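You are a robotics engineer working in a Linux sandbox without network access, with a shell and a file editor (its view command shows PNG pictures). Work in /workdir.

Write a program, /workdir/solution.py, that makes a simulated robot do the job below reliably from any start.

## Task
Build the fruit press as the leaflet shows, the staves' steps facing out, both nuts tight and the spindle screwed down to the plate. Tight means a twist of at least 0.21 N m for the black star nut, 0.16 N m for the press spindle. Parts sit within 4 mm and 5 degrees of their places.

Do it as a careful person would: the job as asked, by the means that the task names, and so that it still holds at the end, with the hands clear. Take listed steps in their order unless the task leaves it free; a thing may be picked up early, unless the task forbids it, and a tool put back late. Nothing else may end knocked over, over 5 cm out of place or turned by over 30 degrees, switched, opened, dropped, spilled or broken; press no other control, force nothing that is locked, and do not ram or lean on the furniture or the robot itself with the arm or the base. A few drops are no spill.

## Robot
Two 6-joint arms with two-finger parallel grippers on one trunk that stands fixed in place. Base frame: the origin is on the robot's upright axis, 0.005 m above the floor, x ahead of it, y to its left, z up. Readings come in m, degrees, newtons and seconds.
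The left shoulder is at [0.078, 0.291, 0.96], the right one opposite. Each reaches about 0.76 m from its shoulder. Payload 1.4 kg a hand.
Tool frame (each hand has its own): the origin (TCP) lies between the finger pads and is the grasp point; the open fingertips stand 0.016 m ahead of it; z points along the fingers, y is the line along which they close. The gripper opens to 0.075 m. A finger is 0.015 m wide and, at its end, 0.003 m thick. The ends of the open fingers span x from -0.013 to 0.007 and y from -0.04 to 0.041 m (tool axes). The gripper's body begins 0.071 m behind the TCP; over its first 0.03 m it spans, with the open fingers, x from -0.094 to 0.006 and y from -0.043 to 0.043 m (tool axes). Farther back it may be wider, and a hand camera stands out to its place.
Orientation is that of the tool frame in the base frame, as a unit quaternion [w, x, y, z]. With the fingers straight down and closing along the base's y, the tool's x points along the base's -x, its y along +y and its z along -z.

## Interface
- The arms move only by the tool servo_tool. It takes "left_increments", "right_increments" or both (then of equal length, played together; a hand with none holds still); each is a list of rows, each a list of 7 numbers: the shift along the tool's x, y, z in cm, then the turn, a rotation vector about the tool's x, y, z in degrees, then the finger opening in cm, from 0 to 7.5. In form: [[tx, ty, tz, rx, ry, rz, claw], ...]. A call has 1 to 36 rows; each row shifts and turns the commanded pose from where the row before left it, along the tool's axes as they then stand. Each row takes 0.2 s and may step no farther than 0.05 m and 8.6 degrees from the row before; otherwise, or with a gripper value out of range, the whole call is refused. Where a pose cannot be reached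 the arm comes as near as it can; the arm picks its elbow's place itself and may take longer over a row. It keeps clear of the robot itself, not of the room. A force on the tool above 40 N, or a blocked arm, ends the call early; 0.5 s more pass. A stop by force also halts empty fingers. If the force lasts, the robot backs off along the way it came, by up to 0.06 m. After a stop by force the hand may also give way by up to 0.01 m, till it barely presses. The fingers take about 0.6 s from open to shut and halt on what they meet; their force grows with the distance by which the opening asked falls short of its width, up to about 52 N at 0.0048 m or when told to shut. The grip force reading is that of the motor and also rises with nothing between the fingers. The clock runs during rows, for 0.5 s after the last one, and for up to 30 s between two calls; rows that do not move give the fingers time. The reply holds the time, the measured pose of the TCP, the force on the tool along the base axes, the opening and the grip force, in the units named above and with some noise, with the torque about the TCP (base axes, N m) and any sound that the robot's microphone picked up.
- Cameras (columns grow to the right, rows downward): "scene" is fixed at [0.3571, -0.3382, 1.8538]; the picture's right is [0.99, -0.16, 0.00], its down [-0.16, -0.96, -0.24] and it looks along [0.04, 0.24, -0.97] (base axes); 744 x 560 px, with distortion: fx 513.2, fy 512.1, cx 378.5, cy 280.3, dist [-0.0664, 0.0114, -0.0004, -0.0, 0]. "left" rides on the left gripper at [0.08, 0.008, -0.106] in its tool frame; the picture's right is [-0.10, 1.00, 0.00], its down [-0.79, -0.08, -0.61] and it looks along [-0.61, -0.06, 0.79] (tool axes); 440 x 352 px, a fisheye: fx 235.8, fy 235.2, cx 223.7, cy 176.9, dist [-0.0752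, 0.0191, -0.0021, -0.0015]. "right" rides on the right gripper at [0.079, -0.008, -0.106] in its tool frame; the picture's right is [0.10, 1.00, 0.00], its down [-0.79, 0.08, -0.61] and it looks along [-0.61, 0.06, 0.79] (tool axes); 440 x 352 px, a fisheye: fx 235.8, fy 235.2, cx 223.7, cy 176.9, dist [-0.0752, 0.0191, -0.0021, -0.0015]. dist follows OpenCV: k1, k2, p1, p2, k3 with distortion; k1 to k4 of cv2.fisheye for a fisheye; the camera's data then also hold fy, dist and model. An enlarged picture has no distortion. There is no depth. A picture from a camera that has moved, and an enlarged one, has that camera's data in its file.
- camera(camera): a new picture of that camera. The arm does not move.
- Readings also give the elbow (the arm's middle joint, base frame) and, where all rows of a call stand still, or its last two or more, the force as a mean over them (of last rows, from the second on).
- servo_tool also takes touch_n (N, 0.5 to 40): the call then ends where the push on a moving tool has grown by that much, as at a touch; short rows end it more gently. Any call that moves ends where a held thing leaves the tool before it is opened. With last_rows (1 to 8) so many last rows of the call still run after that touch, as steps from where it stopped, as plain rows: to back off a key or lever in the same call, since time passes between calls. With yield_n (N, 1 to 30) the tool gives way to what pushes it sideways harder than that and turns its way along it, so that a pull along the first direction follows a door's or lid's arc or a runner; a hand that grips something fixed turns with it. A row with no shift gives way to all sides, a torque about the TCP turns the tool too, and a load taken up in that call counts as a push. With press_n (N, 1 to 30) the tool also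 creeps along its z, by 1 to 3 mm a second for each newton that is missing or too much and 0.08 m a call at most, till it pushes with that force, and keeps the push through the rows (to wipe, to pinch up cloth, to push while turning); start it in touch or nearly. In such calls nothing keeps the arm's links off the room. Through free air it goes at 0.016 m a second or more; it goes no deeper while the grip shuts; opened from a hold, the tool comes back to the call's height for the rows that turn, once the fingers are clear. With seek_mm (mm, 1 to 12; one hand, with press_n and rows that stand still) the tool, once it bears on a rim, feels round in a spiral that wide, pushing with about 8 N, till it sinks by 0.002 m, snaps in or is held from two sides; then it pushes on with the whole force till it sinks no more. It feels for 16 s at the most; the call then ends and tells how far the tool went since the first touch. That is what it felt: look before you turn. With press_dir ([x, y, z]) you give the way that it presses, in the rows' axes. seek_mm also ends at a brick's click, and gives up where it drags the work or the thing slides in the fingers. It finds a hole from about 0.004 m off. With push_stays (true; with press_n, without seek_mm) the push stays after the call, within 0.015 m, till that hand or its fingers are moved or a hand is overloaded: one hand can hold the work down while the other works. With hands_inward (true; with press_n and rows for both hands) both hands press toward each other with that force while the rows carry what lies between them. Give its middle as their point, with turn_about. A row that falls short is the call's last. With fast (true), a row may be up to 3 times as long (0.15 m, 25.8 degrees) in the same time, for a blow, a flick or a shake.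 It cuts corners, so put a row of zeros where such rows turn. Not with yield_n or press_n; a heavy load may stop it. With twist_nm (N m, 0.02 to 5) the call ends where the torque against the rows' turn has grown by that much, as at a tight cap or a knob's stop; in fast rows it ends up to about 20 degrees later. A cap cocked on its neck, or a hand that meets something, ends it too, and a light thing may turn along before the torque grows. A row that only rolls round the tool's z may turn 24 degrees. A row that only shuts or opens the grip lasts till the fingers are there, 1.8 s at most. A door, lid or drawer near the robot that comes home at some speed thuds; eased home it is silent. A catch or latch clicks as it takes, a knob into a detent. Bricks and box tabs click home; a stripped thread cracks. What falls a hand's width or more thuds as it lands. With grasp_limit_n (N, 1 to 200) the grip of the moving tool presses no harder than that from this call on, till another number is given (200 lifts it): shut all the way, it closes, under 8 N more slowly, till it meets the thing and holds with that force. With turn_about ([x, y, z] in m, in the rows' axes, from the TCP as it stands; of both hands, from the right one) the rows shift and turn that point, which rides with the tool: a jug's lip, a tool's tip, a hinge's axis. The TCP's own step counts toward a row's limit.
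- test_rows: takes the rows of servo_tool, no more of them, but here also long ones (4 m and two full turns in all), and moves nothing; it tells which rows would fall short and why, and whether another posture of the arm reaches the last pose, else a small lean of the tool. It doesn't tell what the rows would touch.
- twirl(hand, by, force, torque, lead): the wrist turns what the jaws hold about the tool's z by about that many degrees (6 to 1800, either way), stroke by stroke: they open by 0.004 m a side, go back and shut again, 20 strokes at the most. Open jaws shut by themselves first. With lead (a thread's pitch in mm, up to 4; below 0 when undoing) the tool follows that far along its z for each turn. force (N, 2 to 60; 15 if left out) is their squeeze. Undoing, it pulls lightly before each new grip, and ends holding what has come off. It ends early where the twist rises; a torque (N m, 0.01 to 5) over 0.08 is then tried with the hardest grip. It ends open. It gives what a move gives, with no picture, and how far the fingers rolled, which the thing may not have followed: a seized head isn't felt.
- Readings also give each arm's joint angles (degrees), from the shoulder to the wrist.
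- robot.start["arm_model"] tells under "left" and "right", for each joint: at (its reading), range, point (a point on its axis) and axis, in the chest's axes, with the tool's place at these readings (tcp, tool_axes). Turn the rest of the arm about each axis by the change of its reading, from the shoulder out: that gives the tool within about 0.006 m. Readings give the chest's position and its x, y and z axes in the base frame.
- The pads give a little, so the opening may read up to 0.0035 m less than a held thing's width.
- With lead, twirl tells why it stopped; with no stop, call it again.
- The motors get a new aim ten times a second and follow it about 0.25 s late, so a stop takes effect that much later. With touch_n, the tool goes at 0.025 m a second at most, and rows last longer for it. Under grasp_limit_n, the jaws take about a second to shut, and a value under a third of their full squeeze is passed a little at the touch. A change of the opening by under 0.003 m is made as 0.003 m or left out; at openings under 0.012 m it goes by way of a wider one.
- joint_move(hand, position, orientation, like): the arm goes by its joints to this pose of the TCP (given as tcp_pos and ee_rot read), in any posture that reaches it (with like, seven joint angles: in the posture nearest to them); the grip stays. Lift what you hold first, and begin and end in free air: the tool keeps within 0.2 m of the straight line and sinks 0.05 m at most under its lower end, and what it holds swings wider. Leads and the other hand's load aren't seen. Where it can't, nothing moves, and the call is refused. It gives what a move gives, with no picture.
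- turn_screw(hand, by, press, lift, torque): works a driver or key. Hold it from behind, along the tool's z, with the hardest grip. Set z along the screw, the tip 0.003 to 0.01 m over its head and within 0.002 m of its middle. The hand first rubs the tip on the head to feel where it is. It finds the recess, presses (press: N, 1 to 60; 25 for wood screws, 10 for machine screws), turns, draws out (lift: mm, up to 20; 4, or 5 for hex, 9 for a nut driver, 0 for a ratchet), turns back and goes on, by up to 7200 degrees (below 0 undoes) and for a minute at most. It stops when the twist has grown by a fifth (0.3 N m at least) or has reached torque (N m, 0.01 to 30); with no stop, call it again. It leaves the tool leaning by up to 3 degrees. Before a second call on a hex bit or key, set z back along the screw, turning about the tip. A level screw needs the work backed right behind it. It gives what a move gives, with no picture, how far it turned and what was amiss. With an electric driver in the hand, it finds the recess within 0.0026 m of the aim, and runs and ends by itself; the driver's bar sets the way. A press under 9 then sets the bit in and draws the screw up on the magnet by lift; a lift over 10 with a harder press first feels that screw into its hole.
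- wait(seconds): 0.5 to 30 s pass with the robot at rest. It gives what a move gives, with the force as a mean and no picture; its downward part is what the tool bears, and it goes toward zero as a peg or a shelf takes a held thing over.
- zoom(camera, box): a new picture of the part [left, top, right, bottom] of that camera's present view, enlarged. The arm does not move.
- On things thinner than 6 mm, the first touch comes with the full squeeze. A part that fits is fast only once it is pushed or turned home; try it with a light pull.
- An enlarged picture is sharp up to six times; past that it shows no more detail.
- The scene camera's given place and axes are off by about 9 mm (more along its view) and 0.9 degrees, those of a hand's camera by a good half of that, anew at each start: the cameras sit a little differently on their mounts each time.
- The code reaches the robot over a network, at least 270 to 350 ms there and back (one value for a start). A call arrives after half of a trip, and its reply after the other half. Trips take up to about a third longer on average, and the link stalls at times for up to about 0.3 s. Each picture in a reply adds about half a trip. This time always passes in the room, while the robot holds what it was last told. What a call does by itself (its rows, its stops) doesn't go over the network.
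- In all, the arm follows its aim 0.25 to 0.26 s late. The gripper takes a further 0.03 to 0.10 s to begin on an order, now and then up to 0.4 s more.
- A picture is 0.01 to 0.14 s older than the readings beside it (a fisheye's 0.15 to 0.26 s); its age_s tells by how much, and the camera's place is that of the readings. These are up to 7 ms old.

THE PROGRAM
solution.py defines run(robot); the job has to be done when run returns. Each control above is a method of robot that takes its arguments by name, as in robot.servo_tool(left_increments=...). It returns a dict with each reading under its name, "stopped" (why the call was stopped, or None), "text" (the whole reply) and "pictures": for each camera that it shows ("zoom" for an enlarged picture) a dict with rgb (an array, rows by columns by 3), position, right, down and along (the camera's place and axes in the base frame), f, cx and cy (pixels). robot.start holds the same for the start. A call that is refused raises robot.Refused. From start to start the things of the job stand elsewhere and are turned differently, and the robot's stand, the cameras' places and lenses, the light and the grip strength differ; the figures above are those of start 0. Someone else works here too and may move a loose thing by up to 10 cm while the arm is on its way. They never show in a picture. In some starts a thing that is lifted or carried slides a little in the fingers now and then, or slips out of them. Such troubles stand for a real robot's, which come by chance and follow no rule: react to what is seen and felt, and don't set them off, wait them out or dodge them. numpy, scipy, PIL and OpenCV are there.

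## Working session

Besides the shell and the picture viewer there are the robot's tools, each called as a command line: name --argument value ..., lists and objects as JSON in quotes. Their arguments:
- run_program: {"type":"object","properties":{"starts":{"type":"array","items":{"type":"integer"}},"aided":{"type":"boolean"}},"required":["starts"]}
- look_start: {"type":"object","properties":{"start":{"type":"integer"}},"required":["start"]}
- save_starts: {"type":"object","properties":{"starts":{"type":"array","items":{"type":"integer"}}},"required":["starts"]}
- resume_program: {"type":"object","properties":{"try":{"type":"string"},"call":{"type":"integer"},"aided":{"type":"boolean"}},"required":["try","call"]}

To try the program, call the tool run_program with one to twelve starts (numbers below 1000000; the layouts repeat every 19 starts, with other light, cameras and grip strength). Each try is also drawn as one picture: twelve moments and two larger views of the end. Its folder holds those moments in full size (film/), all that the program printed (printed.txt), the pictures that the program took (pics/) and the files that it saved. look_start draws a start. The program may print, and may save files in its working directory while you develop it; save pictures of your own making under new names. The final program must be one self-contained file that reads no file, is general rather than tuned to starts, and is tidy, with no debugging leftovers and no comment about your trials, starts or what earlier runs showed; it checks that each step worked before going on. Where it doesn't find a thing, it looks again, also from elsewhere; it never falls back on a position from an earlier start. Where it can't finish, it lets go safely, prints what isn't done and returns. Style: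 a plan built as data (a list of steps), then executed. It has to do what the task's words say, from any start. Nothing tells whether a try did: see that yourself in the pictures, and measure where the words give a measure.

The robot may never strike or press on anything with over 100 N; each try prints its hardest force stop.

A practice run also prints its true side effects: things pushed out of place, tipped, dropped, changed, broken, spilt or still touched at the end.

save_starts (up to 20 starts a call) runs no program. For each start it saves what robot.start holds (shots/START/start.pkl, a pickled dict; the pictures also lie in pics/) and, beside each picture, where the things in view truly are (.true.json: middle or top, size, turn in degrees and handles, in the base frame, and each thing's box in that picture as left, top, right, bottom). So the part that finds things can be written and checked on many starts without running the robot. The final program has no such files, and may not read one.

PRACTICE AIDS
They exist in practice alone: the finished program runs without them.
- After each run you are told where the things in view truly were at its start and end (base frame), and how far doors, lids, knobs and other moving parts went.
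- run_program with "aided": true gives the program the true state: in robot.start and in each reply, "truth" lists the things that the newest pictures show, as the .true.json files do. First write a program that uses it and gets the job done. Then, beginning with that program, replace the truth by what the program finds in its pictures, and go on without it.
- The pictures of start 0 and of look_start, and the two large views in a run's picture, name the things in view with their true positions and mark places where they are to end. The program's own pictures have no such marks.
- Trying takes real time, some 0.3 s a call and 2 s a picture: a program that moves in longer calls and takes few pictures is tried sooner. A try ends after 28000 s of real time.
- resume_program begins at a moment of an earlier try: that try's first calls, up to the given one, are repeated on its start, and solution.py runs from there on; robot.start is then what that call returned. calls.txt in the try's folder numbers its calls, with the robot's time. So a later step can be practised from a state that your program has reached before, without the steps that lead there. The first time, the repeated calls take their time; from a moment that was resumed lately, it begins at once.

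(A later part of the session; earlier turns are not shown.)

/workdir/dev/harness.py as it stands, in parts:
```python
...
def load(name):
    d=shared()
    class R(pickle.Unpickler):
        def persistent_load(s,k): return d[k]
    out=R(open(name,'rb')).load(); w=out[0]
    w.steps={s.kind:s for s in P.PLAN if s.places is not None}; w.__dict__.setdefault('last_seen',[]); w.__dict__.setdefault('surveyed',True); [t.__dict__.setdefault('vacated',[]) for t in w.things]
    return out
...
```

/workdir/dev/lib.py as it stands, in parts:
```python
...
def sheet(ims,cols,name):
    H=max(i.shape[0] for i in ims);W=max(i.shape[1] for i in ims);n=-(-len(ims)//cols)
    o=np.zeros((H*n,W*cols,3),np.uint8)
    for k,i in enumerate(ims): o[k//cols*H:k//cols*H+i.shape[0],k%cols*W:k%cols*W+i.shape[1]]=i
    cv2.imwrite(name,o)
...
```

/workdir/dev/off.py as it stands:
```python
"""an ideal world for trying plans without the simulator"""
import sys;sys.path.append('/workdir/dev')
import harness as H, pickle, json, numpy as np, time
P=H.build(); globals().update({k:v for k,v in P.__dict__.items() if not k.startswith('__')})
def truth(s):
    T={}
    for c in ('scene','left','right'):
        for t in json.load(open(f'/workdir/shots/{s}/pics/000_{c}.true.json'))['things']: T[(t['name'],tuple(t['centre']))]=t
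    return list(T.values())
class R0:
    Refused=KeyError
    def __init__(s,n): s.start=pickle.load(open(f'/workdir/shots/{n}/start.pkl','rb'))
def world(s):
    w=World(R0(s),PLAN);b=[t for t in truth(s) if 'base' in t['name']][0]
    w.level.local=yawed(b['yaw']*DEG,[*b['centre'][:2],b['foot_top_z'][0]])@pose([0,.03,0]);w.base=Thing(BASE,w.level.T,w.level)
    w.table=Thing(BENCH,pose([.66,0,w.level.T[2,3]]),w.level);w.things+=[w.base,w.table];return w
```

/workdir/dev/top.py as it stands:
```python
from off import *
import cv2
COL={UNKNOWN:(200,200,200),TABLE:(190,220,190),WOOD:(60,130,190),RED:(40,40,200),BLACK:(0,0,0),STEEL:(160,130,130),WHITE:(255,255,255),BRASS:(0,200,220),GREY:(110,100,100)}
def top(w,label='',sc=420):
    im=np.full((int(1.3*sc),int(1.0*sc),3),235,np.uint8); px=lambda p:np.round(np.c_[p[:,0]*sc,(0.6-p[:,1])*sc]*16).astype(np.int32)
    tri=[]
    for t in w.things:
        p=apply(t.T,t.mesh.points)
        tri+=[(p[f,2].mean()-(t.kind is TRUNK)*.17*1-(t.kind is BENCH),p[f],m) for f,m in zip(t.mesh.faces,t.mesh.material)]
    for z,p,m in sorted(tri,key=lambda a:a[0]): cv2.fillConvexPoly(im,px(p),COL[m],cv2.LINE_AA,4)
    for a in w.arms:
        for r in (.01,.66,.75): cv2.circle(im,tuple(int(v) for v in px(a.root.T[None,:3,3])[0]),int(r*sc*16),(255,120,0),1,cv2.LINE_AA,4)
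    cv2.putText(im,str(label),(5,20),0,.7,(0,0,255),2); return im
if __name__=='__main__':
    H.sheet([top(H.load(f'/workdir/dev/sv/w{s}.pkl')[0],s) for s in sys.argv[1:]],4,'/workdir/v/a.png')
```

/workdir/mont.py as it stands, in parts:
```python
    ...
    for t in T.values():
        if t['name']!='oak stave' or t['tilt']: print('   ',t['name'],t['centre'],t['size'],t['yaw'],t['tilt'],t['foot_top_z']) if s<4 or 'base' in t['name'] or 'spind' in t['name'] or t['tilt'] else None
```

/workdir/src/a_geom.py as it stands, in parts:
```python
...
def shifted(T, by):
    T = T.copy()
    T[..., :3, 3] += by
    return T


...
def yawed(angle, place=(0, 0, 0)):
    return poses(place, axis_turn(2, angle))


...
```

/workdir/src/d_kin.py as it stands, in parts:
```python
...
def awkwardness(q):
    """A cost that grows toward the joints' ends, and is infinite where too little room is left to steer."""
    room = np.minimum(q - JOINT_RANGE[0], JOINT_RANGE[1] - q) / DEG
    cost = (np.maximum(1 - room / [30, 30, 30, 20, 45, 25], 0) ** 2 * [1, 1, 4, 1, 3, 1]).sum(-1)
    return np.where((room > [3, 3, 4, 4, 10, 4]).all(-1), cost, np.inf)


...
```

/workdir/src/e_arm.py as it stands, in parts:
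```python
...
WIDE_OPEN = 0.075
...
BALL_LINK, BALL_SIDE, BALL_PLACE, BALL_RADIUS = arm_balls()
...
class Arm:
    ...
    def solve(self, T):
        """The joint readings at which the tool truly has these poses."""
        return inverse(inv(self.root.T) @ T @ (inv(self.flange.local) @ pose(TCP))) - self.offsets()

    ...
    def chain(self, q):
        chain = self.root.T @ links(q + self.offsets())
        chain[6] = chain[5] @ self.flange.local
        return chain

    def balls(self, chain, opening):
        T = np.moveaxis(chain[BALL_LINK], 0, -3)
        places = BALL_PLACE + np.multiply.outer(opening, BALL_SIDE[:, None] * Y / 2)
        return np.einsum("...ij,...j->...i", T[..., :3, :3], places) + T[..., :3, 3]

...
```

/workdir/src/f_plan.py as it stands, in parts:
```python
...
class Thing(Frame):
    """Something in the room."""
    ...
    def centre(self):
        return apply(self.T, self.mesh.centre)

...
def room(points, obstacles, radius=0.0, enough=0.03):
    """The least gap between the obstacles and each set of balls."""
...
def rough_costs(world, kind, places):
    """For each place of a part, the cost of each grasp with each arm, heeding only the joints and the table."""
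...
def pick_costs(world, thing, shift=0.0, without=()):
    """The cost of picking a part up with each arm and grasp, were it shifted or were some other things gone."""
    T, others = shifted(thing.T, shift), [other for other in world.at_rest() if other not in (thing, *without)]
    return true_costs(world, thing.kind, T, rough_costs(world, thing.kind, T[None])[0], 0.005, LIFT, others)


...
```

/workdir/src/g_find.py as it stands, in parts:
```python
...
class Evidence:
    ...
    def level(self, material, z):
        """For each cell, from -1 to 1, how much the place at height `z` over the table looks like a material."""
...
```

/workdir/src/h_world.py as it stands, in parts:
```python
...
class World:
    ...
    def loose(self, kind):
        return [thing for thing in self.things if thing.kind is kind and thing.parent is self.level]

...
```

```bash
cd /workdir/dev; cat > why.py <<'E'
from off import *
def why(w,t,n=10):
    K=t.kind; r=rough_costs(w,K,t.T[None])[0]; print(K.name,t.centre(),'reach',[round(norm((t.centre()-a.root.T[:3,3])[:2]),3) for a in w.arms],np.isfinite(r).sum(1), r.min(1))
    for k,a in enumerate(w.arms):
      for g in np.argsort(r[k])[:n]:
        if r[k,g]==np.inf: break
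        T=t.T@K.grasps[g]; q=a.solve(np.array([T,shifted(T,.04*Z)])); b=a.balls(a.chain(q),min(K.widths[g]+.01,WIDE_OPEN))
        print(' ',a.hand,g,g//len(LEANS),round(LEANS[g%len(LEANS)]/DEG),round(r[k,g],1),awkwardness(q).round(1),round(K.widths[g]/MM),{o.kind.name:round(c*1e3,1) for o in w.things if (c:=float(room(b,[o],BALL_RADIUS).min()))<0.001})
if __name__=='__main__':
    w=H.load(sys.argv[1])[0]
    for t in w.loose(STAVE): why(w,t)
E
python why.py ../runs/043_start1018/ck/0928_1606.8_step8.pkl; sed -n 1,273p ../src/e_arm.py
```

```text
stave [0.76 0.04 0.79] reach [np.float64(0.754), np.float64(0.784)] [3 0] [4.41  inf]
  left 605 31 72 4.4 [0.4 0.5] 18 {'rack': -12.5}
  left 624 32 72 5.8 [1.8 2.1] 18 {'base': -1.5, 'rack': -6.7}
  left 225 11 72 6.8 [2.8 inf] 28 {'rack': -7.4}


# ---------------------------------------------------------------- an arm with soft, sticky joints

STIFFNESS = np.array([80, 80, 80, 10, 10, 10])
TRAIL = np.array([0.3, 0.3, 0.3, 0.75, 0.75, 0.75])
FRICTION = np.array([0.55, 1.5, 0.95, 1.25, 1.3, 0.85]) * DEG
JERK = np.array([0.12, 0.3, 0.35, 0.14, 0.12, 0.12]) * DEG
SAG = np.array([0, 0.035, 0.035, 0.22, 0.2, 0]) * DEG
JOINT_SETS = np.array(list(itertools.product((0, 1), repeat=6))[1:])
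WIDE_OPEN = 0.075


class Trouble(Exception):
    """A step did not work out."""


class Stopped(Trouble):
    """The robot ended a move early."""


class Mistaken(Trouble):
    """A part is another way round than was planned for."""


class Hopeless(Trouble):
    """There is no way to do a step as things now lie."""


class Blocked(Trouble):
    """There is no free way to a posture."""


def finger_mesh(side):
    return Mesh([loft([[(x0, side * a, z), (x1, side * a, z), (x1, side * b, z), (x0, side * b, z)]
                       for z, x0, x1, a, b in FINGER], BLACK)])


def arm_balls():
    """Balls that cover an arm with some room to spare: link, finger side, x, y, z and radius."""
    balls = []
    for z in (14.8, 10, 4, -3, -11, -20, -31, -43, -55):
        x0, x1, inner, outer = (np.interp(-z, -FINGER[:, 0], FINGER[:, k]) for k in range(1, 5))
        r = (outer - inner) / 2
        for x, side in grid(np.linspace(x0 + r, x1 - r, int((x1 - x0) / (5 + 1.5 * r)) + 1), (-1, 1)):
            balls.append((6, side, x, side * (inner + r), z, r + max(-z, 0) / 20))
    balls += [(6, 0, x, y, -78, 21) for x, y in grid((-80, -56, -32, -9), (-30, -10, 10, 30))]
    balls += [(6, 0, -44, 0, z, 39) for z in (-110, -145, -180)]
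    balls += [(6, 0, x, 0, -115, 16) for x in (10, 35, 60)] + [(6, 0, 88, y, -115, 26) for y in (-7, 7)]
    balls += [(3, 0, 0, 0, 0, 52), (3, 0, -55, 0, 74, 50), (3, 0, -45, 0, 30, 45)]
    balls += [(2, 0, -60, 0, z, 55) for z in range(50, 251, 50)] + [(2, 0, -15, 0, 0, 70)]
    balls += [(1, 0, 0, 0, z, 45) for z in (170, 220)]
    balls = np.array(balls)
    return balls[:, 0].astype(int), balls[:, 1], balls[:, 2:5] * MM, balls[:, 5] * MM


BALL_LINK, BALL_SIDE, BALL_PLACE, BALL_RADIUS = arm_balls()
FINGER_MESHES = [finger_mesh(side) for side in (-1, 1)]
GRIPPER_MESH = Mesh([box(-95, 8, -50, 50, -92, -59, UNKNOWN), column([(33, -200), (33, -92)], UNKNOWN, 10, (-44, 0)),
                     box(-15, 105, -20, 20, -132, -109, UNKNOWN)])
LINK_MESHES = [Mesh([solid]) for solid in (
    column([(52, -65), (52, 45)], UNKNOWN, 10), box(-38, 38, -48, 48, -35, 300, UNKNOWN),
    box(-100, -15, -42, 42, -30, 280, UNKNOWN), box(-90, 38, -40, 40, -38, 108, UNKNOWN))] + [None, None]


class Arm:
    """Where an arm truly is, as far as the cameras have shown, and how to bring it somewhere in spite of friction."""

    def __init__(self, robot, hand, belief):
        self.robot, self.hand, self.belief = robot, hand, belief
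        self.root = link = Frame(pose(SHOULDER[hand], -0.8 * DEG * Y))
        belief.loosen(link, (9, 9, 4), (0.3, 0.4, 0.3))
        self.links = []
        for axis, doubt, mesh in zip(JOINT_AXES, (0.7, 0.4, 0.4, 2.5, 1.8, 2.2), LINK_MESHES):
            link = Frame(pose(), Frame(pose(), link), mesh)
            belief.loosen(link, 0, doubt * np.eye(3)[axis])
            self.links.append(link)
        self.flange = Frame(pose(TCP), link)
        self.tool = Frame(pose(), self.flange, GRIPPER_MESH)
        self.fingers = [Frame(pose(), self.tool, mesh) for mesh in FINGER_MESHES]
        self.bodies = [*self.links[:4], self.tool, *self.fingers]
        mount = inv(read_pose(robot.start, hand)) @ camera_pose(robot.start["pictures"][hand])
        self.eye = Eye(robot, hand, Frame(mount, self.tool))
        belief.loosen(self.flange, 1, 0.3).loosen(self.eye.frame, 5, 0.5)
        self.q = self.aim = read_joints(robot.start, hand)
        self.opening = self.width = min(robot.start[hand + "_width"], WIDE_OPEN)
        self.lag, self.kick = np.array([FRICTION, FRICTION]), np.zeros((2, 6))
        self.held = None
        self.note(robot.start)

    def give(self):
        torque = STIFFNESS * (self.aim - self.q) - weight_torque(self.q)
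        return -0.17 * DEG * np.tanh(torque / 0.3) - SAG * torque

    def note(self, reading):
        q = read_joints(reading, self.hand)
        keep = np.exp(-norm(q - self.q) / (40 * DEG) - 0.02)
        self.q, self.width, self.torque = q, reading[self.hand + "_width"], np.array(reading[self.hand + "_torque"])
        for link, axis, place, angle in zip(self.links, JOINT_AXES, JOINT_PLACES, q + self.give()):
            link.parent.local = poses(place, axis_turn(axis, angle))
        for finger, side in zip(self.fingers, (-1, 1)):
            finger.local = pose(side * self.width / 2 * Y)
        play, fresh = keep * twist(self.tool.local), np.sqrt(1 - keep ** 2)
        self.tool.local = pose(play[:3], play[3:])
        self.belief.loosen(self.tool, 0.7 * fresh, 0.15 * fresh, keep=keep)

    def offsets(self):
        return self.give() + [rotvec(link.local[:3, :3])[axis] for link, axis in zip(self.links, JOINT_AXES)]

    def solve(self, T):
        """The joint readings at which the tool truly has these poses."""
        return inverse(inv(self.root.T) @ T @ (inv(self.flange.local) @ pose(TCP))) - self.offsets()

    def toward(self, T):
        """As solve, but exact for poses near the present one."""
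        return self.q + self.solve(T) - self.solve(self.tool.T)

    def chain(self, q):
        chain = self.root.T @ links(q + self.offsets())
        chain[6] = chain[5] @ self.flange.local
        return chain

    def balls(self, chain, opening):
        T = np.moveaxis(chain[BALL_LINK], 0, -3)
        places = BALL_PLACE + np.multiply.outer(opening, BALL_SIDE[:, None] * Y / 2)
        return np.einsum("...ij,...j->...i", T[..., :3, :3], places) + T[..., :3, 3]

    def strain(self, force, point, q):
        """How far the motors' aims must lead for the tool to exert a force at one of its points."""
        chain = self.chain(q)
        return force @ jacobian(chain, apply(chain[6], point))[:3] / STIFFNESS

    def burden(self, q):
        if self.held is None:
            return np.zeros(6)
        return self.strain(9.81 * self.held.kind.mass * Z, apply(self.held.local, self.held.mesh.centre), q)

    def send(self, aims, **options):
        path = [self.aim]
        for aim in np.clip(aims, *JOINT_RANGE):
            step = twist(inv(forward(path[-1])) @ forward(aim))
            path += list(np.linspace(path[-1], aim, int(max(norm(step[:3]) / 0.046, norm(step[3:]) / (8 * DEG))) + 2)[1:])
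        for k in range(0, len(path) - 1, 36):
            way = forward(np.array(path[k:k + 37]))
            rows = [[*(twist(step) / np.repeat([0.01, DEG], 3)).tolist(), self.opening * 100] for step in inv(way[:-1]) @ way[1:]]
            reading = self.robot.servo_tool(**{self.hand + "_increments": rows}, **options)
            self.aim = path[k + len(rows)]
            self.note(reading)
            short = np.abs(self.aim - self.q).max() > 12 * DEG
            if reading["stopped"] or short or "out of reach" in reading["text"]:
                self.regain()
                if reading["stopped"] or short or k + 37 < len(path):
                    raise Stopped(reading["stopped"] or f"the {self.hand} arm fell short of its way")

    def regain(self):
        """Set the motors' aim to where the arm stands: it drifts over many rows, and is unknown after a stop."""
        self.aim = self.q + self.burden(self.q)
        T = READING_ROOT[self.hand] @ forward(self.aim)
        with contextlib.suppress(self.robot.Refused):
            self.note(self.robot.joint_move(
                hand=self.hand, position=T[:3, 3].tolist(), orientation=np.roll(Rotation.from_matrix(T[:3, :3]).as_quat(), 1).tolist(),
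                like=np.insert((self.aim * MIRROR[self.hand] + READING_ZERO) / DEG, 2, 0).tolist()))

    def follow(self, path, learn=True, extra=0.0, **options):
        """Go along joint angles, one set a row, leading each joint by its friction; then ease off."""
        path = np.vstack([self.q, path])
        speed = np.diff(path, axis=0)
        way = np.clip(speed / (0.04 * DEG), -1, 1)
        burden = np.linspace(self.burden(path[0]), self.burden(path[-1]), len(speed))
        aims = path[1:] + way * np.where(way > 0, *self.lag) + burden + extra
        self.send([*(aims + TRAIL * speed), aims[-1], aims[-1], path[-1] + burden[-1]], **options)
        if learn:
            steady = (np.abs(way[-3:].mean(0)) > 0.99) & (np.abs(speed[-3:].sum(0)) > 0.3 * DEG)
            short = np.clip((path[-1] - self.q) * way[-1] * steady, -DEG, DEG)
            self.lag[(way[-1] < 0).astype(int), range(6)] += 0.45 * short
            self.lag = np.clip(self.lag, 0.3 * FRICTION, 2 * FRICTION)

    def travel(self, waypoints):
        path = [self.q]
        for goal in waypoints:
            start = path[-1]
            way = forward(np.linspace(start, goal, 5))
            steps = np.array([twist(inv(A) @ B) for A, B in zip(way, way[1:])])
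            count = int(max(norm(steps[:, :3], axis=1).sum() / 0.03, norm(steps[:, 3:], axis=1).sum() / (5.2 * DEG))) + 3
            t = np.linspace(0, 1, count)[1:, None]
            path += list(start + (goal - start) * t * t * (3 - 2 * t))
        self.follow(path[1:])
        self.regain()

    def glide(self, T, step=0.006, learn=True, circle=0.0):
        """Move the tool along a straight line, or in level circles round that line."""
        start = self.tool.T
        move = twist(inv(start) @ T)
        t = np.linspace(0, 1, int(max(norm(move[:3]) / step, norm(move[3:]) / (2 * DEG), 28 * (circle > 0))) + 2)[1:]
        way = np.array([start @ pose(k * move[:3], k * move[3:]) for k in (np.minimum(3 * t, 1) if circle else t)])
        aside = axis_turn(2, 5 * np.pi * t)[:, 0] * circle * np.minimum(1.6 * np.sin(np.pi * t), 1)[:, None]
        self.follow(self.toward(shifted(way, aside)), learn)

    def lift(self, height=0.04):
        """Go straight up; at the end of the arm's reach, as straight as it can."""
        goal = shifted(self.tool.T, height * Z)
        if in_range(self.toward(goal)):
            return self.glide(goal)
        return self.follow([displaced(self, self.q, part * height * Z) for part in np.linspace(0.15, 1.2, 8)])

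    def nudge(self, change):
        """Turn joints by small angles; the smallest are made by a short pulse, which jerks less than a steady pull."""
        start, way, size = self.q, np.sign(change), np.abs(change)
        slot, small = ((way < 0).astype(int), range(6)), size < 0.5 * DEG
        rest = start + change + self.burden(start)
        pull = rest + way * self.lag[slot] * ~small
        pulse = pull + way * (1.45 * self.lag[slot] + self.kick[slot] + size) * small
        self.send([pull] * (0 if small.all() else 3) + [pulse, rest])
        short = np.clip(size - (self.q - start) * way, -0.7 * DEG, 0.7 * DEG)
        LOG("    nudge", change / DEG, (self.q - start) / DEG)  # DEV
        stuck = short > 0.7 * size
        self.kick[slot] = np.clip(self.kick[slot] + (short + 0.08 * DEG * stuck) * small, -0.6 * FRICTION, 0.9 * DEG)
        self.lag[slot] = np.clip(self.lag[slot] + 0.45 * short * ~small, 0.3 * FRICTION, 2 * FRICTION)

    def swing(self, point):
        """How a point of the tool moves for each metre that the shoulder alone lifts it."""
        way = jacobian(self.chain(self.q), apply(self.tool.T, point))[:3, 1]
        return way / way[2], np.eye(6)[1] / way[2]

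    def miss(self, T, point):
        now = self.tool.T
        return np.r_[apply(T, point) - apply(now, point), rotvec(T[:3, :3] @ now[:3, :3].T)]

    def settle(self, T, weight, point=(0, 0, 0), tries=8):
        """Bring the tool to a pose, judged at one of its points, with the joints that move most finely."""
        for left in range(tries, -1, -1):
            miss = weight @ self.miss(T, point)
            LOG("   settle", self.miss(T, point) / np.repeat([MM, DEG], 3), norm(miss))  # DEV
            if norm(miss) < 1 + 0.06 * (tries - left) or not left:
                return norm(miss)
            J = weight @ jacobian(self.chain(self.q), apply(self.tool.T, point))
            used = J * JOINT_SETS[:, None]
            changes = np.linalg.solve(used.transpose(0, 2, 1) @ used + np.eye(6) / (12 * DEG) ** 2, (miss @ used)[..., None])[..., 0]
            rest = norm(changes @ J.T - miss, axis=1)
            roughness = JOINT_SETS @ (norm(J, axis=0) * JERK) ** 2
            self.nudge(changes[np.argmin(roughness + rest ** 2 + 1e3 * np.maximum(rest - 0.75, 0))])

    def grip(self, opening, squeeze=200):
        self.opening = float(np.clip(opening, 0, WIDE_OPEN))
        self.send([self.aim] * 2, grasp_limit_n=squeeze)

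    def relax(self):
        self.send([self.q + self.burden(self.q)])


class Shadow:
    """The room that an arm takes now and in some postures to come, as an obstacle."""

    def __init__(self, arm, margin=0.035, postures=()):
        balls = arm.balls(arm.chain(np.array([arm.q, *postures])), arm.width)
        self.centres, self.radii = balls.reshape(-1, 3), np.tile(BALL_RADIUS, len(balls)) + margin
        if arm.held:
            self.centres = np.vstack([self.centres, arm.held.skin()])
            self.radii = np.r_[self.radii, np.full(len(arm.held.kind.skin), margin)]

    def distance(self, points, within):
        reach = within[:, None] + self.radii.max()
        near = np.all((points > self.centres.min(0) - reach) & (points < self.centres.max(0) + reach), 1)
        distance = within.copy()
        distance[near] = (cdist(points[near], self.centres) - self.radii).min(1)
        return distance


def tolerance(mm, degrees, axes=np.eye(3)):
    """Weights under which a shift of `mm` along one of the axes (columns), or a turn of `degrees`, counts as one."""
    weight = np.diag(1 / np.r_[np.ones(3) * mm * MM, np.ones(3) * degrees * DEG])
    weight[:3, :3] = weight[:3, :3] @ inv(axes)
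    return weight
```

```bash
cd /workdir; ./lr 043_start1018 976 998 | cut -c1-120; ./lr 043_start1015 680 960 "base shift\|settle" | cut -c1-130 | awk '/drag/{d=$0; next} {if(d)print d; d=""; print}' | head -40; grep -c . /tmp/fuzz_prev.txt; grep -E "^[0-9]+\[[^]]*\].*<drag>.* [lr] .*bla[LR] " /tmp/fuzz_prev.txt | cut -c1-130
```

```text
983 ways round [86, 43] |1x 2 (0.84, 323)
983 settle [-1.03 -2.9 -9.51 -0.08 -0.51 -0.12] 3.14
984 settle [-2.05 -1.45 -5.47 0.22 0.14 0.18] 2.15
985 settle [1.83 2.21 1.26 -0.43 -0.98 -0.07] 1.94
986 settle [0.82 0.99 1.57 -0.51 -1.01 -0.55] 0.97
987 settle [-0.49 3.9 -6.63 0.22 0.47 0.16] 4.52
988 settle [-0.05 -0.27 -1.71 -0.28 -0.33 -0.44] 1.14
989 settle [0.66 -0.51 0.04 -1.23 -0.02 0.03] 0.29
997 ways round [-59, -55] |10x 2 (0.13, 294)
997 Setback with stave 7 in its pocket, step outward: the stave is not where it was expected
997 TROUBLE stave 7 in its pocket, step outward the stave is not where it was expected ['run:86', 'insert_stave:325', 'i
688 gripped plate 806 26.0 24.8 0.00 |2x 1 (0.86, 230)
691 in hand [0.07 0.06 -0.8 -0.08 0.12 -0.41] |1x 2 (0.85, 259)
691 drag left True 7.07 3.38 [-138.56 80. 0. ] -20 72 100 12 32 [-19.27 88.18 36.41 -15.27 22.42 106.75]
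699 ways round [92, 72] |1x 2 (0.84, 325)
710 ways round [-71, -72] |10x 2 (0.1, 229)
710 Setback with stave 8 in its pocket, step outward: the stave is not where it was expected
710 TROUBLE stave 8 in its pocket, step outward the stave is not where it was expected ['run:86', 'insert_stave:325', 'insert:315'
748 searched [0.67 0.06 0.77] 2 [] |4x 1 (0.82, 229)
748 CHECKPOINT search real 1891 cpu 375 MB 360
757 CHECKPOINT step8 real 1903 cpu 376 MB 360
757 drag left True 7.23 5.58 [-103.37 37.62 0. ] 0 84 -75 26 0 [-17.61 90.15 41.49 -35.14 7.82 -75.11]
757 plan plate 2.64 [(0), (14)] left 194 lean 0 2
757 plan plate 2.64 [(0), (14)] left 194 lean 0 2
772 gripped plate 194 26.0 25.1 0.00 |2x 1 (0.82, 225)
775 in hand [-0.39 0.02 0.48 -0.32 -0.86 -0.04] |1x 2 (0.82, 373)
775 drag left True 7.03 5.56 [-103.37 37.62 0. ] -20 78 75 26 0 [-20.64 85.9 43.84 -26.45 23.76 79.46]
783 ways round [100, 60, 56, 70] |1x 2 (0.85, 346)
794 ways round [-78, -77, -72, -78] |10x 2 (0.3, 321)
794 Setback with stave 8 in its pocket, step outward: the stave is not where it was expected
794 TROUBLE stave 8 in its pocket, step outward the stave is not where it was expected ['run:86', 'insert_stave:325', 'insert:315'
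833 searched [0.64 0.01 0.77] 2 [] |4x 1 (0.81, 225)
833 CHECKPOINT search real 2122 cpu 426 MB 360
842 CHECKPOINT step8 real 2134 cpu 427 MB 360
853 gripped steel hoop 3 8.6 9.4 0.00 |2x 1 (0.81, 53)
856 in hand [-2.1 0.22 0.75 0.04 0.33 0.01] |1x 2 (0.78, 359)
884 pull 2 49.86 24.6 [-24.57 -43.41 -0.27 -0.12 -0.27 0. ] |4x 1 (0.67, 214)
885 pull 5 25.04 24.6 [-12.09 -21.95 -2.19 -2.41 3.14 -2.74]
886 pull 8 20.59 24.6 [-9.26 -18.46 -2.04 -2.01 2.63 -2.75]
887 pull 11 18.51 24.6 [-7.85 -16.88 -2.17 -1.56 2.35 -2.43]
888 pull 14 14.05 24.6 [-5.07 -13.34 -2.27 -1.03 1.92 -2.4 ]
889 pull 17 11.28 24.6 [-3.31 -11.17 -2.4 -0.73 1.45 -2.23]
890 pull 20 10.81 24.6 [-2.93 -10.84 -2.44 -0.44 1.18 -2. ]
891 pull 23 5.73 24.8 [0.65 -7.08 -2.16 -0.24 0.75 -1.95]
907 pull 2 49.22 24.8 [-25.14 -42.32 0.32 0.01 -0.17 0.05] |3x 1 (0.69, 196)
908 pull 5 24.64 24.8 [-11.82 -21.65 -0.02 -2.28 2.61 -2.83]
909 pull 8 20.57 24.8 [-8.99 -18.59 -0.22 -1.5 1.92 -2.74]
910 pull 11 17.29 24.8 [-6.85 -16.05 -0.12 -1.24 1.63 -2.71]
911 pull 14 14.57 24.8 [-4.72 -14.16 -0.34 -0.8 1.18 -2.69]
912 pull 17 10.43 24.8 [-1.6 -11.2 -0.46 -0.48 0.74 -2.34]
913 pull 20 10.40 24.8 [-1.44 -11.27 -0.52 -0.43 0.53 -2.25]
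56
798[n8] cupR l r r l l r l r staL(4.0) l plaL <drag>~fell staL(4.0) r plaL plaL <drag> blaL blaR steR plaR croL(1.0) nutL nutR <dr
817[n27 mv:pla] cupR l r r l l r l r l r plaL <drag>~fell <drag> staL(2.5) l r plaL <drag> blaL blaR steR plaR croL(1.0) nutL nutR
820[n30 mv:sta dr:spi] cupR r r r r r r l r l staR(0.9) plaR plaL <drag>~fell staL(5.0) l r <drag> blaL blaR spiR(2.5) steR plaL p
827[n37 mv:sta] cupR <pull_base> nutR r plaR basR basR r r r r r l r l r l r plaR plaR <drag>~fell <drag> staL(4.0) r <drag> blaL 
835[n45] cupR <pull_base> spiR nutL nutR basL basL r <pull_base> basL basL l l r l staR(4.0) r staL(4.0) staR(4.0) staR(1.5) plaR 
836[n46] cupR r r r l l staL(0.9) l r plaL plaL(2.5) <drag>~fell <drag> staR(2.5) r plaL <drag> <drag> blaL blaR steR plaR croL(1.
839[n49 dr:cup] cupR <pull_base> nutL r nutL basR basR r l l r r l r l r r plaR plaL <drag> l r plaL plaL <drag> blaL blaL <drag> 
```

```bash
cd /workdir/dev; cat > t.py <<'E'
from off import *
import os,collections
D=collections.defaultdict(list)
for n in sorted(int(x) for x in os.listdir('/workdir/shots')):
    T=truth(n); st={tuple(np.round(t['centre'][:2],2)):t for t in T if t['name']=='oak stave'}
    r=sorted((round(min(norm(np.subtract(t['centre'][:2],s)) for s in ((.06,.3),(.06,-.3))),3) for t in st.values()),reverse=True)
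    D[n%19].append(f"{n}:{r[0]:.3f}"+(f"/{r[1]:.2f}" if r[1]>.72 else '')+('' if len(st)==8 else f'({len(st)})'))
for L in sorted(D): print(L,*D[L])
print({t['name'] for t in truth(8)})
E
python t.py
```

```text
0 0:0.477 19:0.577 38:0.530 57:0.629
1 1:0.732 20:0.628 39:0.628 58:0.628
2 2:0.632 21:0.731 40:0.632 59:0.632
3 3:0.527 22:0.527 41:0.527 60:0.527
4 4:0.530 23:0.572 42:0.530 61:0.530
5 5:0.575 24:0.523 43:0.523 62:0.523
6 6:0.679 25:0.728 44:0.769/0.76 63:0.705 82:0.705 101:0.705 120:0.679 139:0.705 158:0.705 177:0.705 196:0.705 215:0.705 234:0.705 253:0.769/0.76
7 7:0.792/0.77 26:0.781/0.78 45:0.792/0.77 64:0.656 83:0.792/0.77 102:0.656 121:0.792/0.77 140:0.860/0.84 159:0.792/0.77 178:0.656 197:0.656 216:0.656 235:0.860/0.84 254:0.656
8 8:0.798 27:0.798 46:0.798 65:0.798
9 9:0.518 28:0.518 47:0.518 66:0.581
10 10:0.625 29:0.625 48:0.625 67:0.625
11 11:0.702 30:0.702 49:0.739 68:0.702
12 12:0.685 31:0.637 50:0.662 69:0.687
13 13:0.728 32:0.728 51:0.728 70:0.728
14 14:0.492 33:0.492 52:0.492 71:0.492
15 15:0.669 34:0.669 53:0.588 72:0.669
16 16:0.614 35:0.555 54:0.675 73:0.555
17 17:0.723 36:0.723 55:0.723 74:0.723
18 18:0.749 37:0.775 56:0.748 75:0.749
{'black star nut', 'fruit press base', 'red crossbar', 'oak pressing plate', 'oak stave', 'white juice cup', 'wide black hoop', 'narrow steel hoop'}
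```

```bash
cd /workdir/dev; cat > t2.py <<'E'
from off import *
w=H.load(f'/workdir/runs/043_start1018/ck/1039_1846.5_step8.pkl')[0]
w.things=[w.things[0],w.table]; a=w.arms[0]; print(len(STAVE.grasps))
for name,rest,rs in (('lying',STAVE.rests[1],np.arange(.52,.70,.02)),('upright',UPRIGHT,np.arange(.72,.80,.01))):
  print(name, 'phi 0..180 step 10')
  for r in rs:
    row=[]
    for phi in range(0,181,10):
        t=Thing(STAVE,yawed((phi+90)*DEG,np.r_[a.root.T[:2,3]+(r,0),w.level.T[2,3]])@rest,None)
        c=pick_costs(w,t)[0].min(); row.append('  . ' if c==np.inf else f'{c:4.1f}')
    print(f'{r:.2f}',*row)
E
python t2.py
```

```text
1710
lying phi 0..180 step 10
0.52  1.5  1.5  1.5  1.5  1.5  1.5  1.5  1.5  1.5  2.7  1.6  1.5  1.5  1.5  1.5  1.5  1.5  1.5  1.5
0.54  1.5  1.5  1.5  1.5  1.5  1.5  1.5  1.5  4.0  4.0  4.0  1.5  1.5  1.5  1.5  1.5  1.5  1.5  1.5
0.56  1.5  1.5  1.5  1.5  1.5  1.5  1.5  2.2  4.0  4.1  4.0  2.0  1.5  1.5  1.5  1.5  1.5  1.5  1.5
0.58  1.5  1.5  1.5  1.5  1.5  1.5  1.7  4.0  4.0  5.0  4.0  4.0  1.5  1.5  1.5  1.5  1.5  1.5  1.5
0.60  1.5  1.5  1.5  1.5  1.5  1.5  3.3  4.0  5.0  5.0  5.0  4.0  2.7  1.5  1.5  1.5  1.5  1.5  1.5
0.62  1.5  1.5  1.5  1.5  1.6  2.5  4.0  4.6  5.0  5.4  5.0  4.5  4.0  1.7  1.5  1.5  1.5  1.5  1.5
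0.64  1.5  1.5  1.5  1.8  2.5  4.0  4.2  5.0  5.7   .   5.6  5.0  4.1  3.9  1.5  1.5  1.5  1.5  1.5
0.66  2.0  2.2  2.5  2.5  3.0  4.1  5.0  5.6   .    .    .   5.5  5.0  4.1  2.8  1.6  1.5  1.5  1.5
0.68  2.5  2.5  2.5  2.8  4.4  5.1  6.1   .    .    .    .    .   6.1  5.1  4.4  2.7  1.9  1.5  1.5
upright phi 0..180 step 10
0.72  0.2  0.2  0.2  0.9  2.0  2.6  1.6  0.1  0.0  0.0  0.0  0.0  1.1  2.5  1.4  0.7  0.2  0.2  0.2
0.73  0.2  0.2  0.8  1.6  4.0  3.4  2.6  0.7  0.1  0.0  0.1  0.5  2.5  2.9  3.6  1.1  0.3  0.2  0.2
0.74  0.6  0.9  1.9  5.0  4.5  4.0  3.5  3.0  0.8  0.4  0.7  2.7  3.1  4.0  4.3  2.3  1.3  0.4  0.3
0.75  2.2  3.5  5.3  5.3  6.1  4.5  4.2  4.2  4.2  2.2  3.8  4.1  4.1  4.3  5.5  5.3  2.8  1.3  0.9
0.76   .    .   6.9  6.9   .   6.6  5.4  5.4  5.3  5.2  5.1  5.1  5.0  5.6   .   6.8  6.8   .    . 
0.77   .    .    .    .    .    .    .    .    .    .    .    .    .    .    .    .    .    .    . 
0.78   .    .    .    .    .    .    .    .    .    .    .    .    .    .    .    .    .    .    . 
0.79   .    .    .    .    .    .    .    .    .    .    .    .    .    .    .    .    .    .    . 
0.80   .    .    .    .    .    .    .    .    .    .    .    .    .    .    .    .    .    .    . 
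```

```bash
cd /workdir; ./lr 043_start1015 1050 1400 "base shift" | cut -c1-140 | awk '/drag/{d=$0; next} {if(d)print d; d=""; print}' | grep -v "Setback\|CHECK\|settle" | head -36; cd dev; cat > t.py <<'E'
from off import *
from top import top
import glob
ims=[]
for n in sorted(glob.glob('/workdir/runs/043_start1015/ck/*step[89]*')):
    w=H.load(n)[0]; ims.append(top(w,n.split('/')[-1][:4],330)[20:370,60:]); print(n[-24:],w.loose(BLACK_HOOP)[0].centre())
H.sheet(ims,5,'/workdir/v/a.png')
E
python t.py
```

```text
1054 drag left True 8.66 6.54 [-54.72 150.35 0. ] -20 84 75 40 0 [-12.32 88.3 44.98 -36.98 17.07 76.09]
1054 plan plate 5.0 [(0), (1)] left 464 lean 24 2
1054 plan plate 5.0 [(0), (30)] left 464 lean 24 2
1054 plan plate 5.0 [(0), (1)] left 464 lean 24 2
1054 plan plate 5.0 [(0), (30)] left 464 lean 24 2
1062 gripped plate 464 26.0 24.6 0.00
1065 in hand [1.01 0.05 -0.97 -0.07 -0.3 -0.22] |1x 2 (0.84, 209)
1065 drag left True 8.69 6.54 [-54.72 150.35 0. ] -20 84 75 40 0 [-12.32 88.48 44.57 -36.6 17.18 76.07]
1082 TROUBLE the black hoop round the staves' feet the black hoop is not where it was expected ['run:86', 'insert:315', 'fetch:181', 'take:1
1086 !! servo_tool None ['left hand out of reach, approached as far as the arm can: row 22 (row 22: joint 4 at its end (1 is at the shoulder
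1087 TROUBLE the black hoop round the staves' feet the left arm fell short of its way ['run:78', 'free_hands:50', 'put_down:111', 'move:59',
1123 searched [0.82 0.24 0.77] 2 [] |2x 1 (0.82, 233)
1132 drag left True 8.33 6.33 [-54.72 150.35 0. ] -20 84 75 40 0 [-11.66 85.85 51.22 -40.4 17.01 76.06]
1132 plan plate 0.05 [(0), (16)] left 194 lean 0 2
1132 plan plate 0.05 [(0), (16)] left 194 lean 0 2
1141 gripped plate 194 26.0 24.8 0.00
1144 in hand [0.4 -0.04 0.09 -0.02 -0.01 0.01] |1x 2 (0.86, 272)
1144 drag left True 8.46 6.33 [-54.72 150.35 0. ] -10 78 75 40 0 [-12.4 85.59 44.75 -27.8 6.3 75.57]
1161 TROUBLE the black hoop round the staves' feet the black hoop is not where it was expected ['run:86', 'insert:315', 'fetch:181', 'take:1
1198 searched [0.82 0.26 0.77] 2 [] |2x 1 (0.82, 235)
1207 drag left True 7.98 5.98 [-54.72 150.35 0. ] -20 72 75 40 0 [-9.56 77.83 51.9 -20.54 16.05 79.71]
1207 plan plate 0.0 [(0), (23)] left 12 lean 48 2
1207 plan plate 0.0 [(0), (23)] left 12 lean 48 2
1219 gripped plate 12 26.0 24.8 0.00
1222 in hand [0.86 -0.07 0.35 0.25 -0.61 -0.17] |1x 2 (0.79, 306)
1222 drag left True 7.98 5.98 [-54.72 150.35 0. ] 20 84 -75 40 0 [-8.76 85.18 50.91 -39.31 -21.49 -78.21]
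1237 TROUBLE the black hoop round the staves' feet the black hoop is not where it was expected ['run:86', 'insert:315', 'fetch:181', 'take:1
1275 searched [0.81 0.29 0.77] 2 [] |2x 1 (0.82, 233)
1284 drag left True 6.94 5.64 [-54.72 150.35 0. ] 0 66 -75 26 0 [0.17 75.24 50.17 -10.79 3.81 -73.9 ]
1284 plan plate 0.0 [(0), (1)] left 12 lean 48 2
1284 plan plate 0.0 [(0), (1)] left 12 lean 48 2
1293 gripped plate 12 26.0 24.8 0.00
1296 in hand [-0.53 -0.02 1.17 0.12 -0.02 -0.23] |1x 2 (0.85, 236)
1296 drag left True 6.94 5.64 [-54.72 150.35 0. ] 10 72 -75 26 0 [-1.18 76.27 55.03 -23.1 -6.9 -77.86]
1323 plan black hoop 6.09 [(0), (52), (79)] left 35 lean 72 7 |1x 2 (0.81, 374)
1335 gripped black hoop 35 9.2 9.7 0.00
ck/0650_1221.1_step8.pkl [0.88 0.1  0.74]
ck/0757_1444.1_step8.pkl [0.88 0.1  0.74]
ck/0842_1637.2_step8.pkl [0.88 0.1  0.74]
ck/0964_1926.6_step8.pkl [0.88 0.1  0.74]
ck/1054_2117.3_step9.pkl [0.88 0.1  0.74]
ck/1132_2258.7_step9.pkl [0.87 0.11 0.74]
ck/1207_2404.9_step9.pkl [0.86 0.14 0.74]
ck/1284_2553.8_step9.pkl [0.85 0.18 0.74]
```

View /workdir/v/a.png

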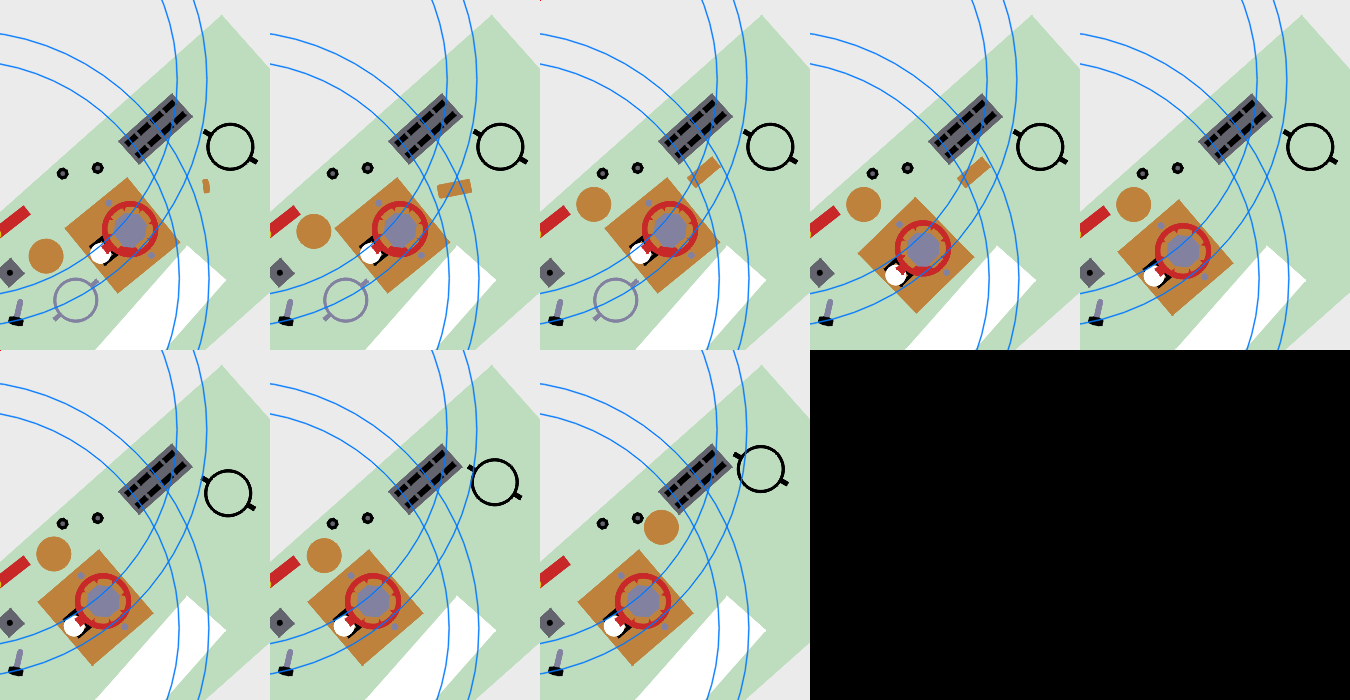

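```bash
cd /workdir; cat > dev/t.py <<'E'
import glob,re
for f in sorted(glob.glob('/workdir/runs/0[34]*/log.txt')):
    L=open(f,errors='ignore').read().split('\n'); last=None; state=0
    for i,l in enumerate(L):
        if '  drag ' in l: last=l; state=1
        elif state==1 and (' plan ' in l or 'CHECKPOINT' in l): state=0
        elif state==1 and 'settle' in l:
            state=0; out='?'
            for m in L[i:i+80]:
                if 'ways round' in m: out=re.sub(r'.*round ','',m); break
                if 'TROUBLE' in m: out='TROUBLE'; break
            s=re.sub(r'np.int64|np.float64|(?<=\.\d)\d+','',last); s=re.sub(r'\s+',' ',s[s.index('drag')+5:s.rindex('[')])
            print(f.split('/')[-2],s,'->',out)
E
python dev/t.py; grep -ah "gripped stave" runs/04*/log.txt runs/03*/log.txt | awk '{f=int($5/19); if(f>=4) print f, $6, $7, ($8>0.05?"FAIL":"ok")}' | sort -n | awk '{printf "%s:%s/%s/%s  ",$1,$2,$3,$4}'
```

```text
031_start1 right False 2.1 1.5 [ 0. 130. 0.] 20 42 50 12 0  -> [105, 53, 41, 80]
031_start15 left True 5.5 4.9 [-80. 0. 0.] 20 60 0 12 0  -> ?
031_start8 left True 9.0 3.9 [-102.8 122.5 0. ] 10 72 -100 26 -32  -> [-76, -66]
031_start8 left True 11.5 10.9 [-102.8 -122.5 0. ] 0 72 0 12 0  -> [80, 99, 80, 84]
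031_start8 left True 12.2 10.9 [-102.8 -122.5 0. ] -30 72 50 26 0  -> [79, 80, 62, 83]
031_start8 left True 11.2 10.6 [-99.5 -83.5 0. ] -10 66 25 12 0  -> [44, 26, 24, 31]
032_start12 left True 17.5 13.3 [-150.3 54.7 0. ] 20 84 -75 26 0  -> ?
032_start12 left True 7.4 6.8 [-88.6 -15.6 0. ] 10 60 50 12 0  -> ?
032_start13 right True 2.4 1.8 [-140.9 51.3 0. ] 0 60 -25 12 0  -> ?
032_start5 left False 3.5 2.4 [-95.2 -55. 0. ] 10 36 -75 17 0  -> ?
032_start6 right False 4.2 2.7 [-98.4 -17.3 0. ] -10 42 75 26 0  -> ?
032_start6 right False 1.7 0.5 [-40. 0. 0.] -20 42 -25 17 0  -> [52]
032_start8 left True 9.4 3.9 [-102.8 122.5 0. ] 10 72 -100 26 -32  -> [-102, -68]
032_start8 left True 10.8 10.4 [-102.8 -122.5 0. ] 0 66 25 8 0  -> [-34, -41, -33, -45]
032_start8 left True 6.8 6.4 [-61.2 -51.4 0. ] 30 72 -25 8 0  -> [-10, -8, -10, -10]
032_start8 left True 8.5 6.4 [-54.7 150.3 0. ] -20 84 75 40 0  -> TROUBLE
032_start8 left True 8.7 7.0 [-27.7 157.5 0. ] 10 72 -75 26 0  -> ?
034_start21 right True 1.1 0.5 [-157.5 27.7 0. ] -30 66 0 12 0  -> ?
034_start25 right True 14.0 12.7 [-95.2 55. 0. ] 20 66 -75 26 0  -> TROUBLE
034_start25 right True 13.9 12.6 [-95.2 55. 0. ] 20 66 -75 26 0  -> TROUBLE
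034_start25 right True 13.2 12.3 [-17.3 10. 0. ] 10 48 100 17 0  -> TROUBLE
034_start31 right True 3.2 2.6 [-160. 0. 0.] -10 72 0 12 0  -> ?
034_start44 right True 6.3 5.4 [-57.8 68.9 0. ] -10 72 -75 17 0  -> [-63, -55]
034_start44 left True 14.5 13.2 [-19.2 -22.9 0. ] -10 72 75 26 0  -> [83, 53, 59, 51]
034_start50 right True 3.3 2.7 [-160. 0. 0.] -20 72 25 12 0  -> ?
034_start53 left False 2.3 1.5 [-89.9 107.2 0. ] -10 36 75 17 0  -> ?
034_start54 left False 3.0 1.6 [-122.5 102.8 0. ] -20 48 50 26 0  -> TROUBLE
034_start54 left False 2.2 1.1 [-122.5 102.8 0. ] -10 36 75 17 0  -> ?
034_start57 left False 3.9 2.6 [-80. 138.5 0. ] 0 42 75 17 0  -> ?
034_start57 right True 3.3 2.7 [-137.8 24.3 0. ] -10 72 0 12 0  -> ?
034_start63 right False 3.5 1.6 [-122.1 -44.4 0. ] -20 42 50 26 0  -> ?
034_start7 left True 4.9 2.8 [-138.5 80. 0. ] -20 72 100 26 0  -> [-52, -54]
034_start7 right True 4.9 3.6 [ -47.8 -131.5 0. ] 30 60 -25 26 0  -> ?
037_start1000 right True 3.3 2.7 [-160. 0. 0.] 0 72 0 12 0  -> ?
037_start1003 left False 2.3 1.4 [-89.9 107.2 0. ] 10 42 75 17 0  -> ?
037_start1005 left True 11.2 9.1 [-54.7 150.3 0. ] -10 78 75 26 0  -> [-74, -64]
037_start1005 left True 6.7 5.3 [-102.8 122.5 0. ] 0 78 -75 26 0  -> [-48, -84, -79, -75]
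037_start1005 left False 2.8 1.5 [-122.5 102.8 0. ] 10 48 -75 26 0  -> [69, 38, 47, 55]
043_start1013 right False 3.7 2.2 [-112.7 -41.0 0. ] -20 42 75 26 0  -> TROUBLE
043_start1013 right False 1.8 0.6 [-40. 0. 0.] -20 42 -25 17 0  -> [49]
043_start1015 left True 7.0 3.3 [-138.5 80. 0. ] -20 72 100 12 32  -> [-71, -72]
043_start1015 left True 7.0 5.5 [-103.3 37.6 0. ] -20 78 75 26 0  -> [-78, -77, -72, -78]
043_start1015 left True 8.6 6.5 [-54.7 150.3 0. ] -20 84 75 40 0  -> TROUBLE
043_start1015 left True 8.4 6.3 [-54.7 150.3 0. ] -10 78 75 40 0  -> TROUBLE
043_start1015 left True 7.9 5.9 [-54.7 150.3 0. ] 20 84 -75 40 0  -> TROUBLE
043_start1015 left True 6.9 5.6 [-54.7 150.3 0. ] 10 72 -75 26 0  -> ?
043_start1018 left True 3.6 2.2 [-128.0 22.5 0. ] 0 66 -100 26 0  -> [-59, -55]
043_start1020 right False 4.1 2.5 [-108.3 19.1 0. ] 0 48 50 26 0  -> ?
043_start1022 left False 2.3 1.5 [-89.9 107.2 0. ] -10 36 75 17 0  -> ?
15:32.0/27.0/FAIL  19:36.0/33.3/ok  19:36.0/33.7/ok  19:36.0/33.7/ok  20:36.5/34.9/ok  20:36.5/34.9/ok  20:36.5/35.0/ok  20:36.5/35.2/ok  22:36.5/35.0/ok  22:36.5/35.0/ok  23:36.5/34.7/ok  23:36.5/34.7/ok  23:36.5/34.9/ok  23:36.5/34.9/ok  23:36.5/35.0/ok  23:36.5/35.0/ok  23:36.5/35.0/ok  23:36.5/35.0/ok  23:36.5/35.1/ok  23:36.5/35.1/ok  23:36.5/35.2/ok  38:36.0/34.7/ok  38:36.0/34.7/ok  38:36.0/34.7/ok  38:36.0/34.8/ok  38:36.0/34.8/ok  38:36.0/35.0/ok  38:36.0/35.1/ok  39:36.0/34.7/ok  39:36.0/34.8/ok  39:36.0/34.9/ok  39:36.0/35.0/ok  39:36.0/35.0/ok  39:36.0/35.1/ok  39:36.0/35.1/ok  41:36.0/35.2/ok  43:36.0/34.7/ok  45:36.0/34.8/ok  45:36.0/34.9/ok  58:59.529/0.0/FAIL  62:8.5/10.1/ok  67:36.0/35.0/ok  
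```

```bash
cd /workdir; cat > dev/t.py <<'E'
import glob,re,numpy as np,sys
rows=[]
for f in sorted(glob.glob('/workdir/runs/%s*/log.txt'%sys.argv[1])):
    L=open(f,errors='ignore').read().split('\n'); kind=None; fits=[]; pushed=False; watch=''
    for l in L:
        if 'gripped' in l: kind=l.split('gripped ')[1][:5]
        if 'watch' in l: watch=re.sub(r'np.int64|np.float64|(?<=\.\d\d)\d+','',l.split('watch')[1])
        if ' fit ' in l: fits.append(re.findall(r'\(([\d.]+), (\d+)\)',l))
        if 'pushed' in l: pushed=True; fits=[]
        if ' seen ' in l and pushed:
            pushed=False; v=np.array(re.findall(r'-?\d+\.?\d*',l.split('seen')[1]),float)
            if v[2]<3: rows.append((kind,v[6],int(fits[0][0][1]),float(fits[0][0][0]),len(fits),v[:3],f.split('/')[-2][-4:],l.split()[0],watch))
import collections
for k in collections.Counter(r[0] for r in rows):
    R=[r for r in rows if r[0]==k]; print(k,len(R),'doubt',np.percentile([r[1] for r in R],[50,90,100]).round(1),'count',np.percentile([r[2] for r in R],[0,10,50]))
for r in sorted(rows,key=lambda r:-r[1])[:12]: print(*r)
E
python dev/t.py '0[34][3-7]'
```

```text
plate 22 doubt [0.7 1.2 1.4] count [ 59.   71.3 113. ]
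cross 21 doubt [0.3 0.3 0.3] count [ 835. 1075. 1180.]
stave 220 doubt [ 0.6  1.2 10.4] count [ 15.  198.9 310.5]
black 25 doubt [0.3 0.4 0.5] count [296.  370.6 485. ]
steel 23 doubt [0.3 0.4 0.4] count [349.  409.2 570. ]
stave 10.43 114 0.29 5 [ 1.73 30.01 -3.4 ] 1014 [484  1.44 [((1.48), (79))] 0.36 0.20
stave 4.144 55 0.84 1 [ 1.85  0.65 -1.3 ] 1018 [793  inf [((5.41), (7))] 0.59 0.94
stave 2.552 58 0.65 1 [0.86 2.22 0.42] 1021 [514  inf [((3.57), (34))] 0.47 0.84
stave 2.25 15 0.8 1 [ 0.42 -2.13 -0.11] 1017 [653  inf [((5.81), (3))] 0.47 0.80
stave 2.242 208 0.74 1 [ 0.05  0.14 -0.06] rt63 [359  inf [((3.99), (26))] 0.59 0.74
stave 1.979 136 0.71 1 [-0.07 -0.26 -0.03] rt25 [884  4.20 [((4.87), (3))] 0.58 0.59
stave 1.922 252 0.56 4 [-0.76  1.18 -0.16] rt54 [525  inf [((4.91), (2))] 0.59 0.94
stave 1.88 140 0.76 1 [-1.52 -0.22  0.19] 1000 [635  4.66 [((5.76), (1))] 0.45 0.58
stave 1.845 163 0.79 1 [ 2.11  1.   -0.02] 1005 [328  4.82 [((3.66), (0))] 0.38 0.43
stave 1.773 216 0.79 1 [-0.81  0.29 -0.07] rt25 [483  inf [((4.09), (6))] 0.47 0.84
stave 1.753 246 0.73 1 [ 1.95  0.48 -0.34] rt25 [639  inf [((4.92), (0))] 0.47 0.94
stave 1.634 108 0.6 2 [0.21 1.23 0.2 ] 1022 [755  inf [((5.19), (0))] 0.48 0.78
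```

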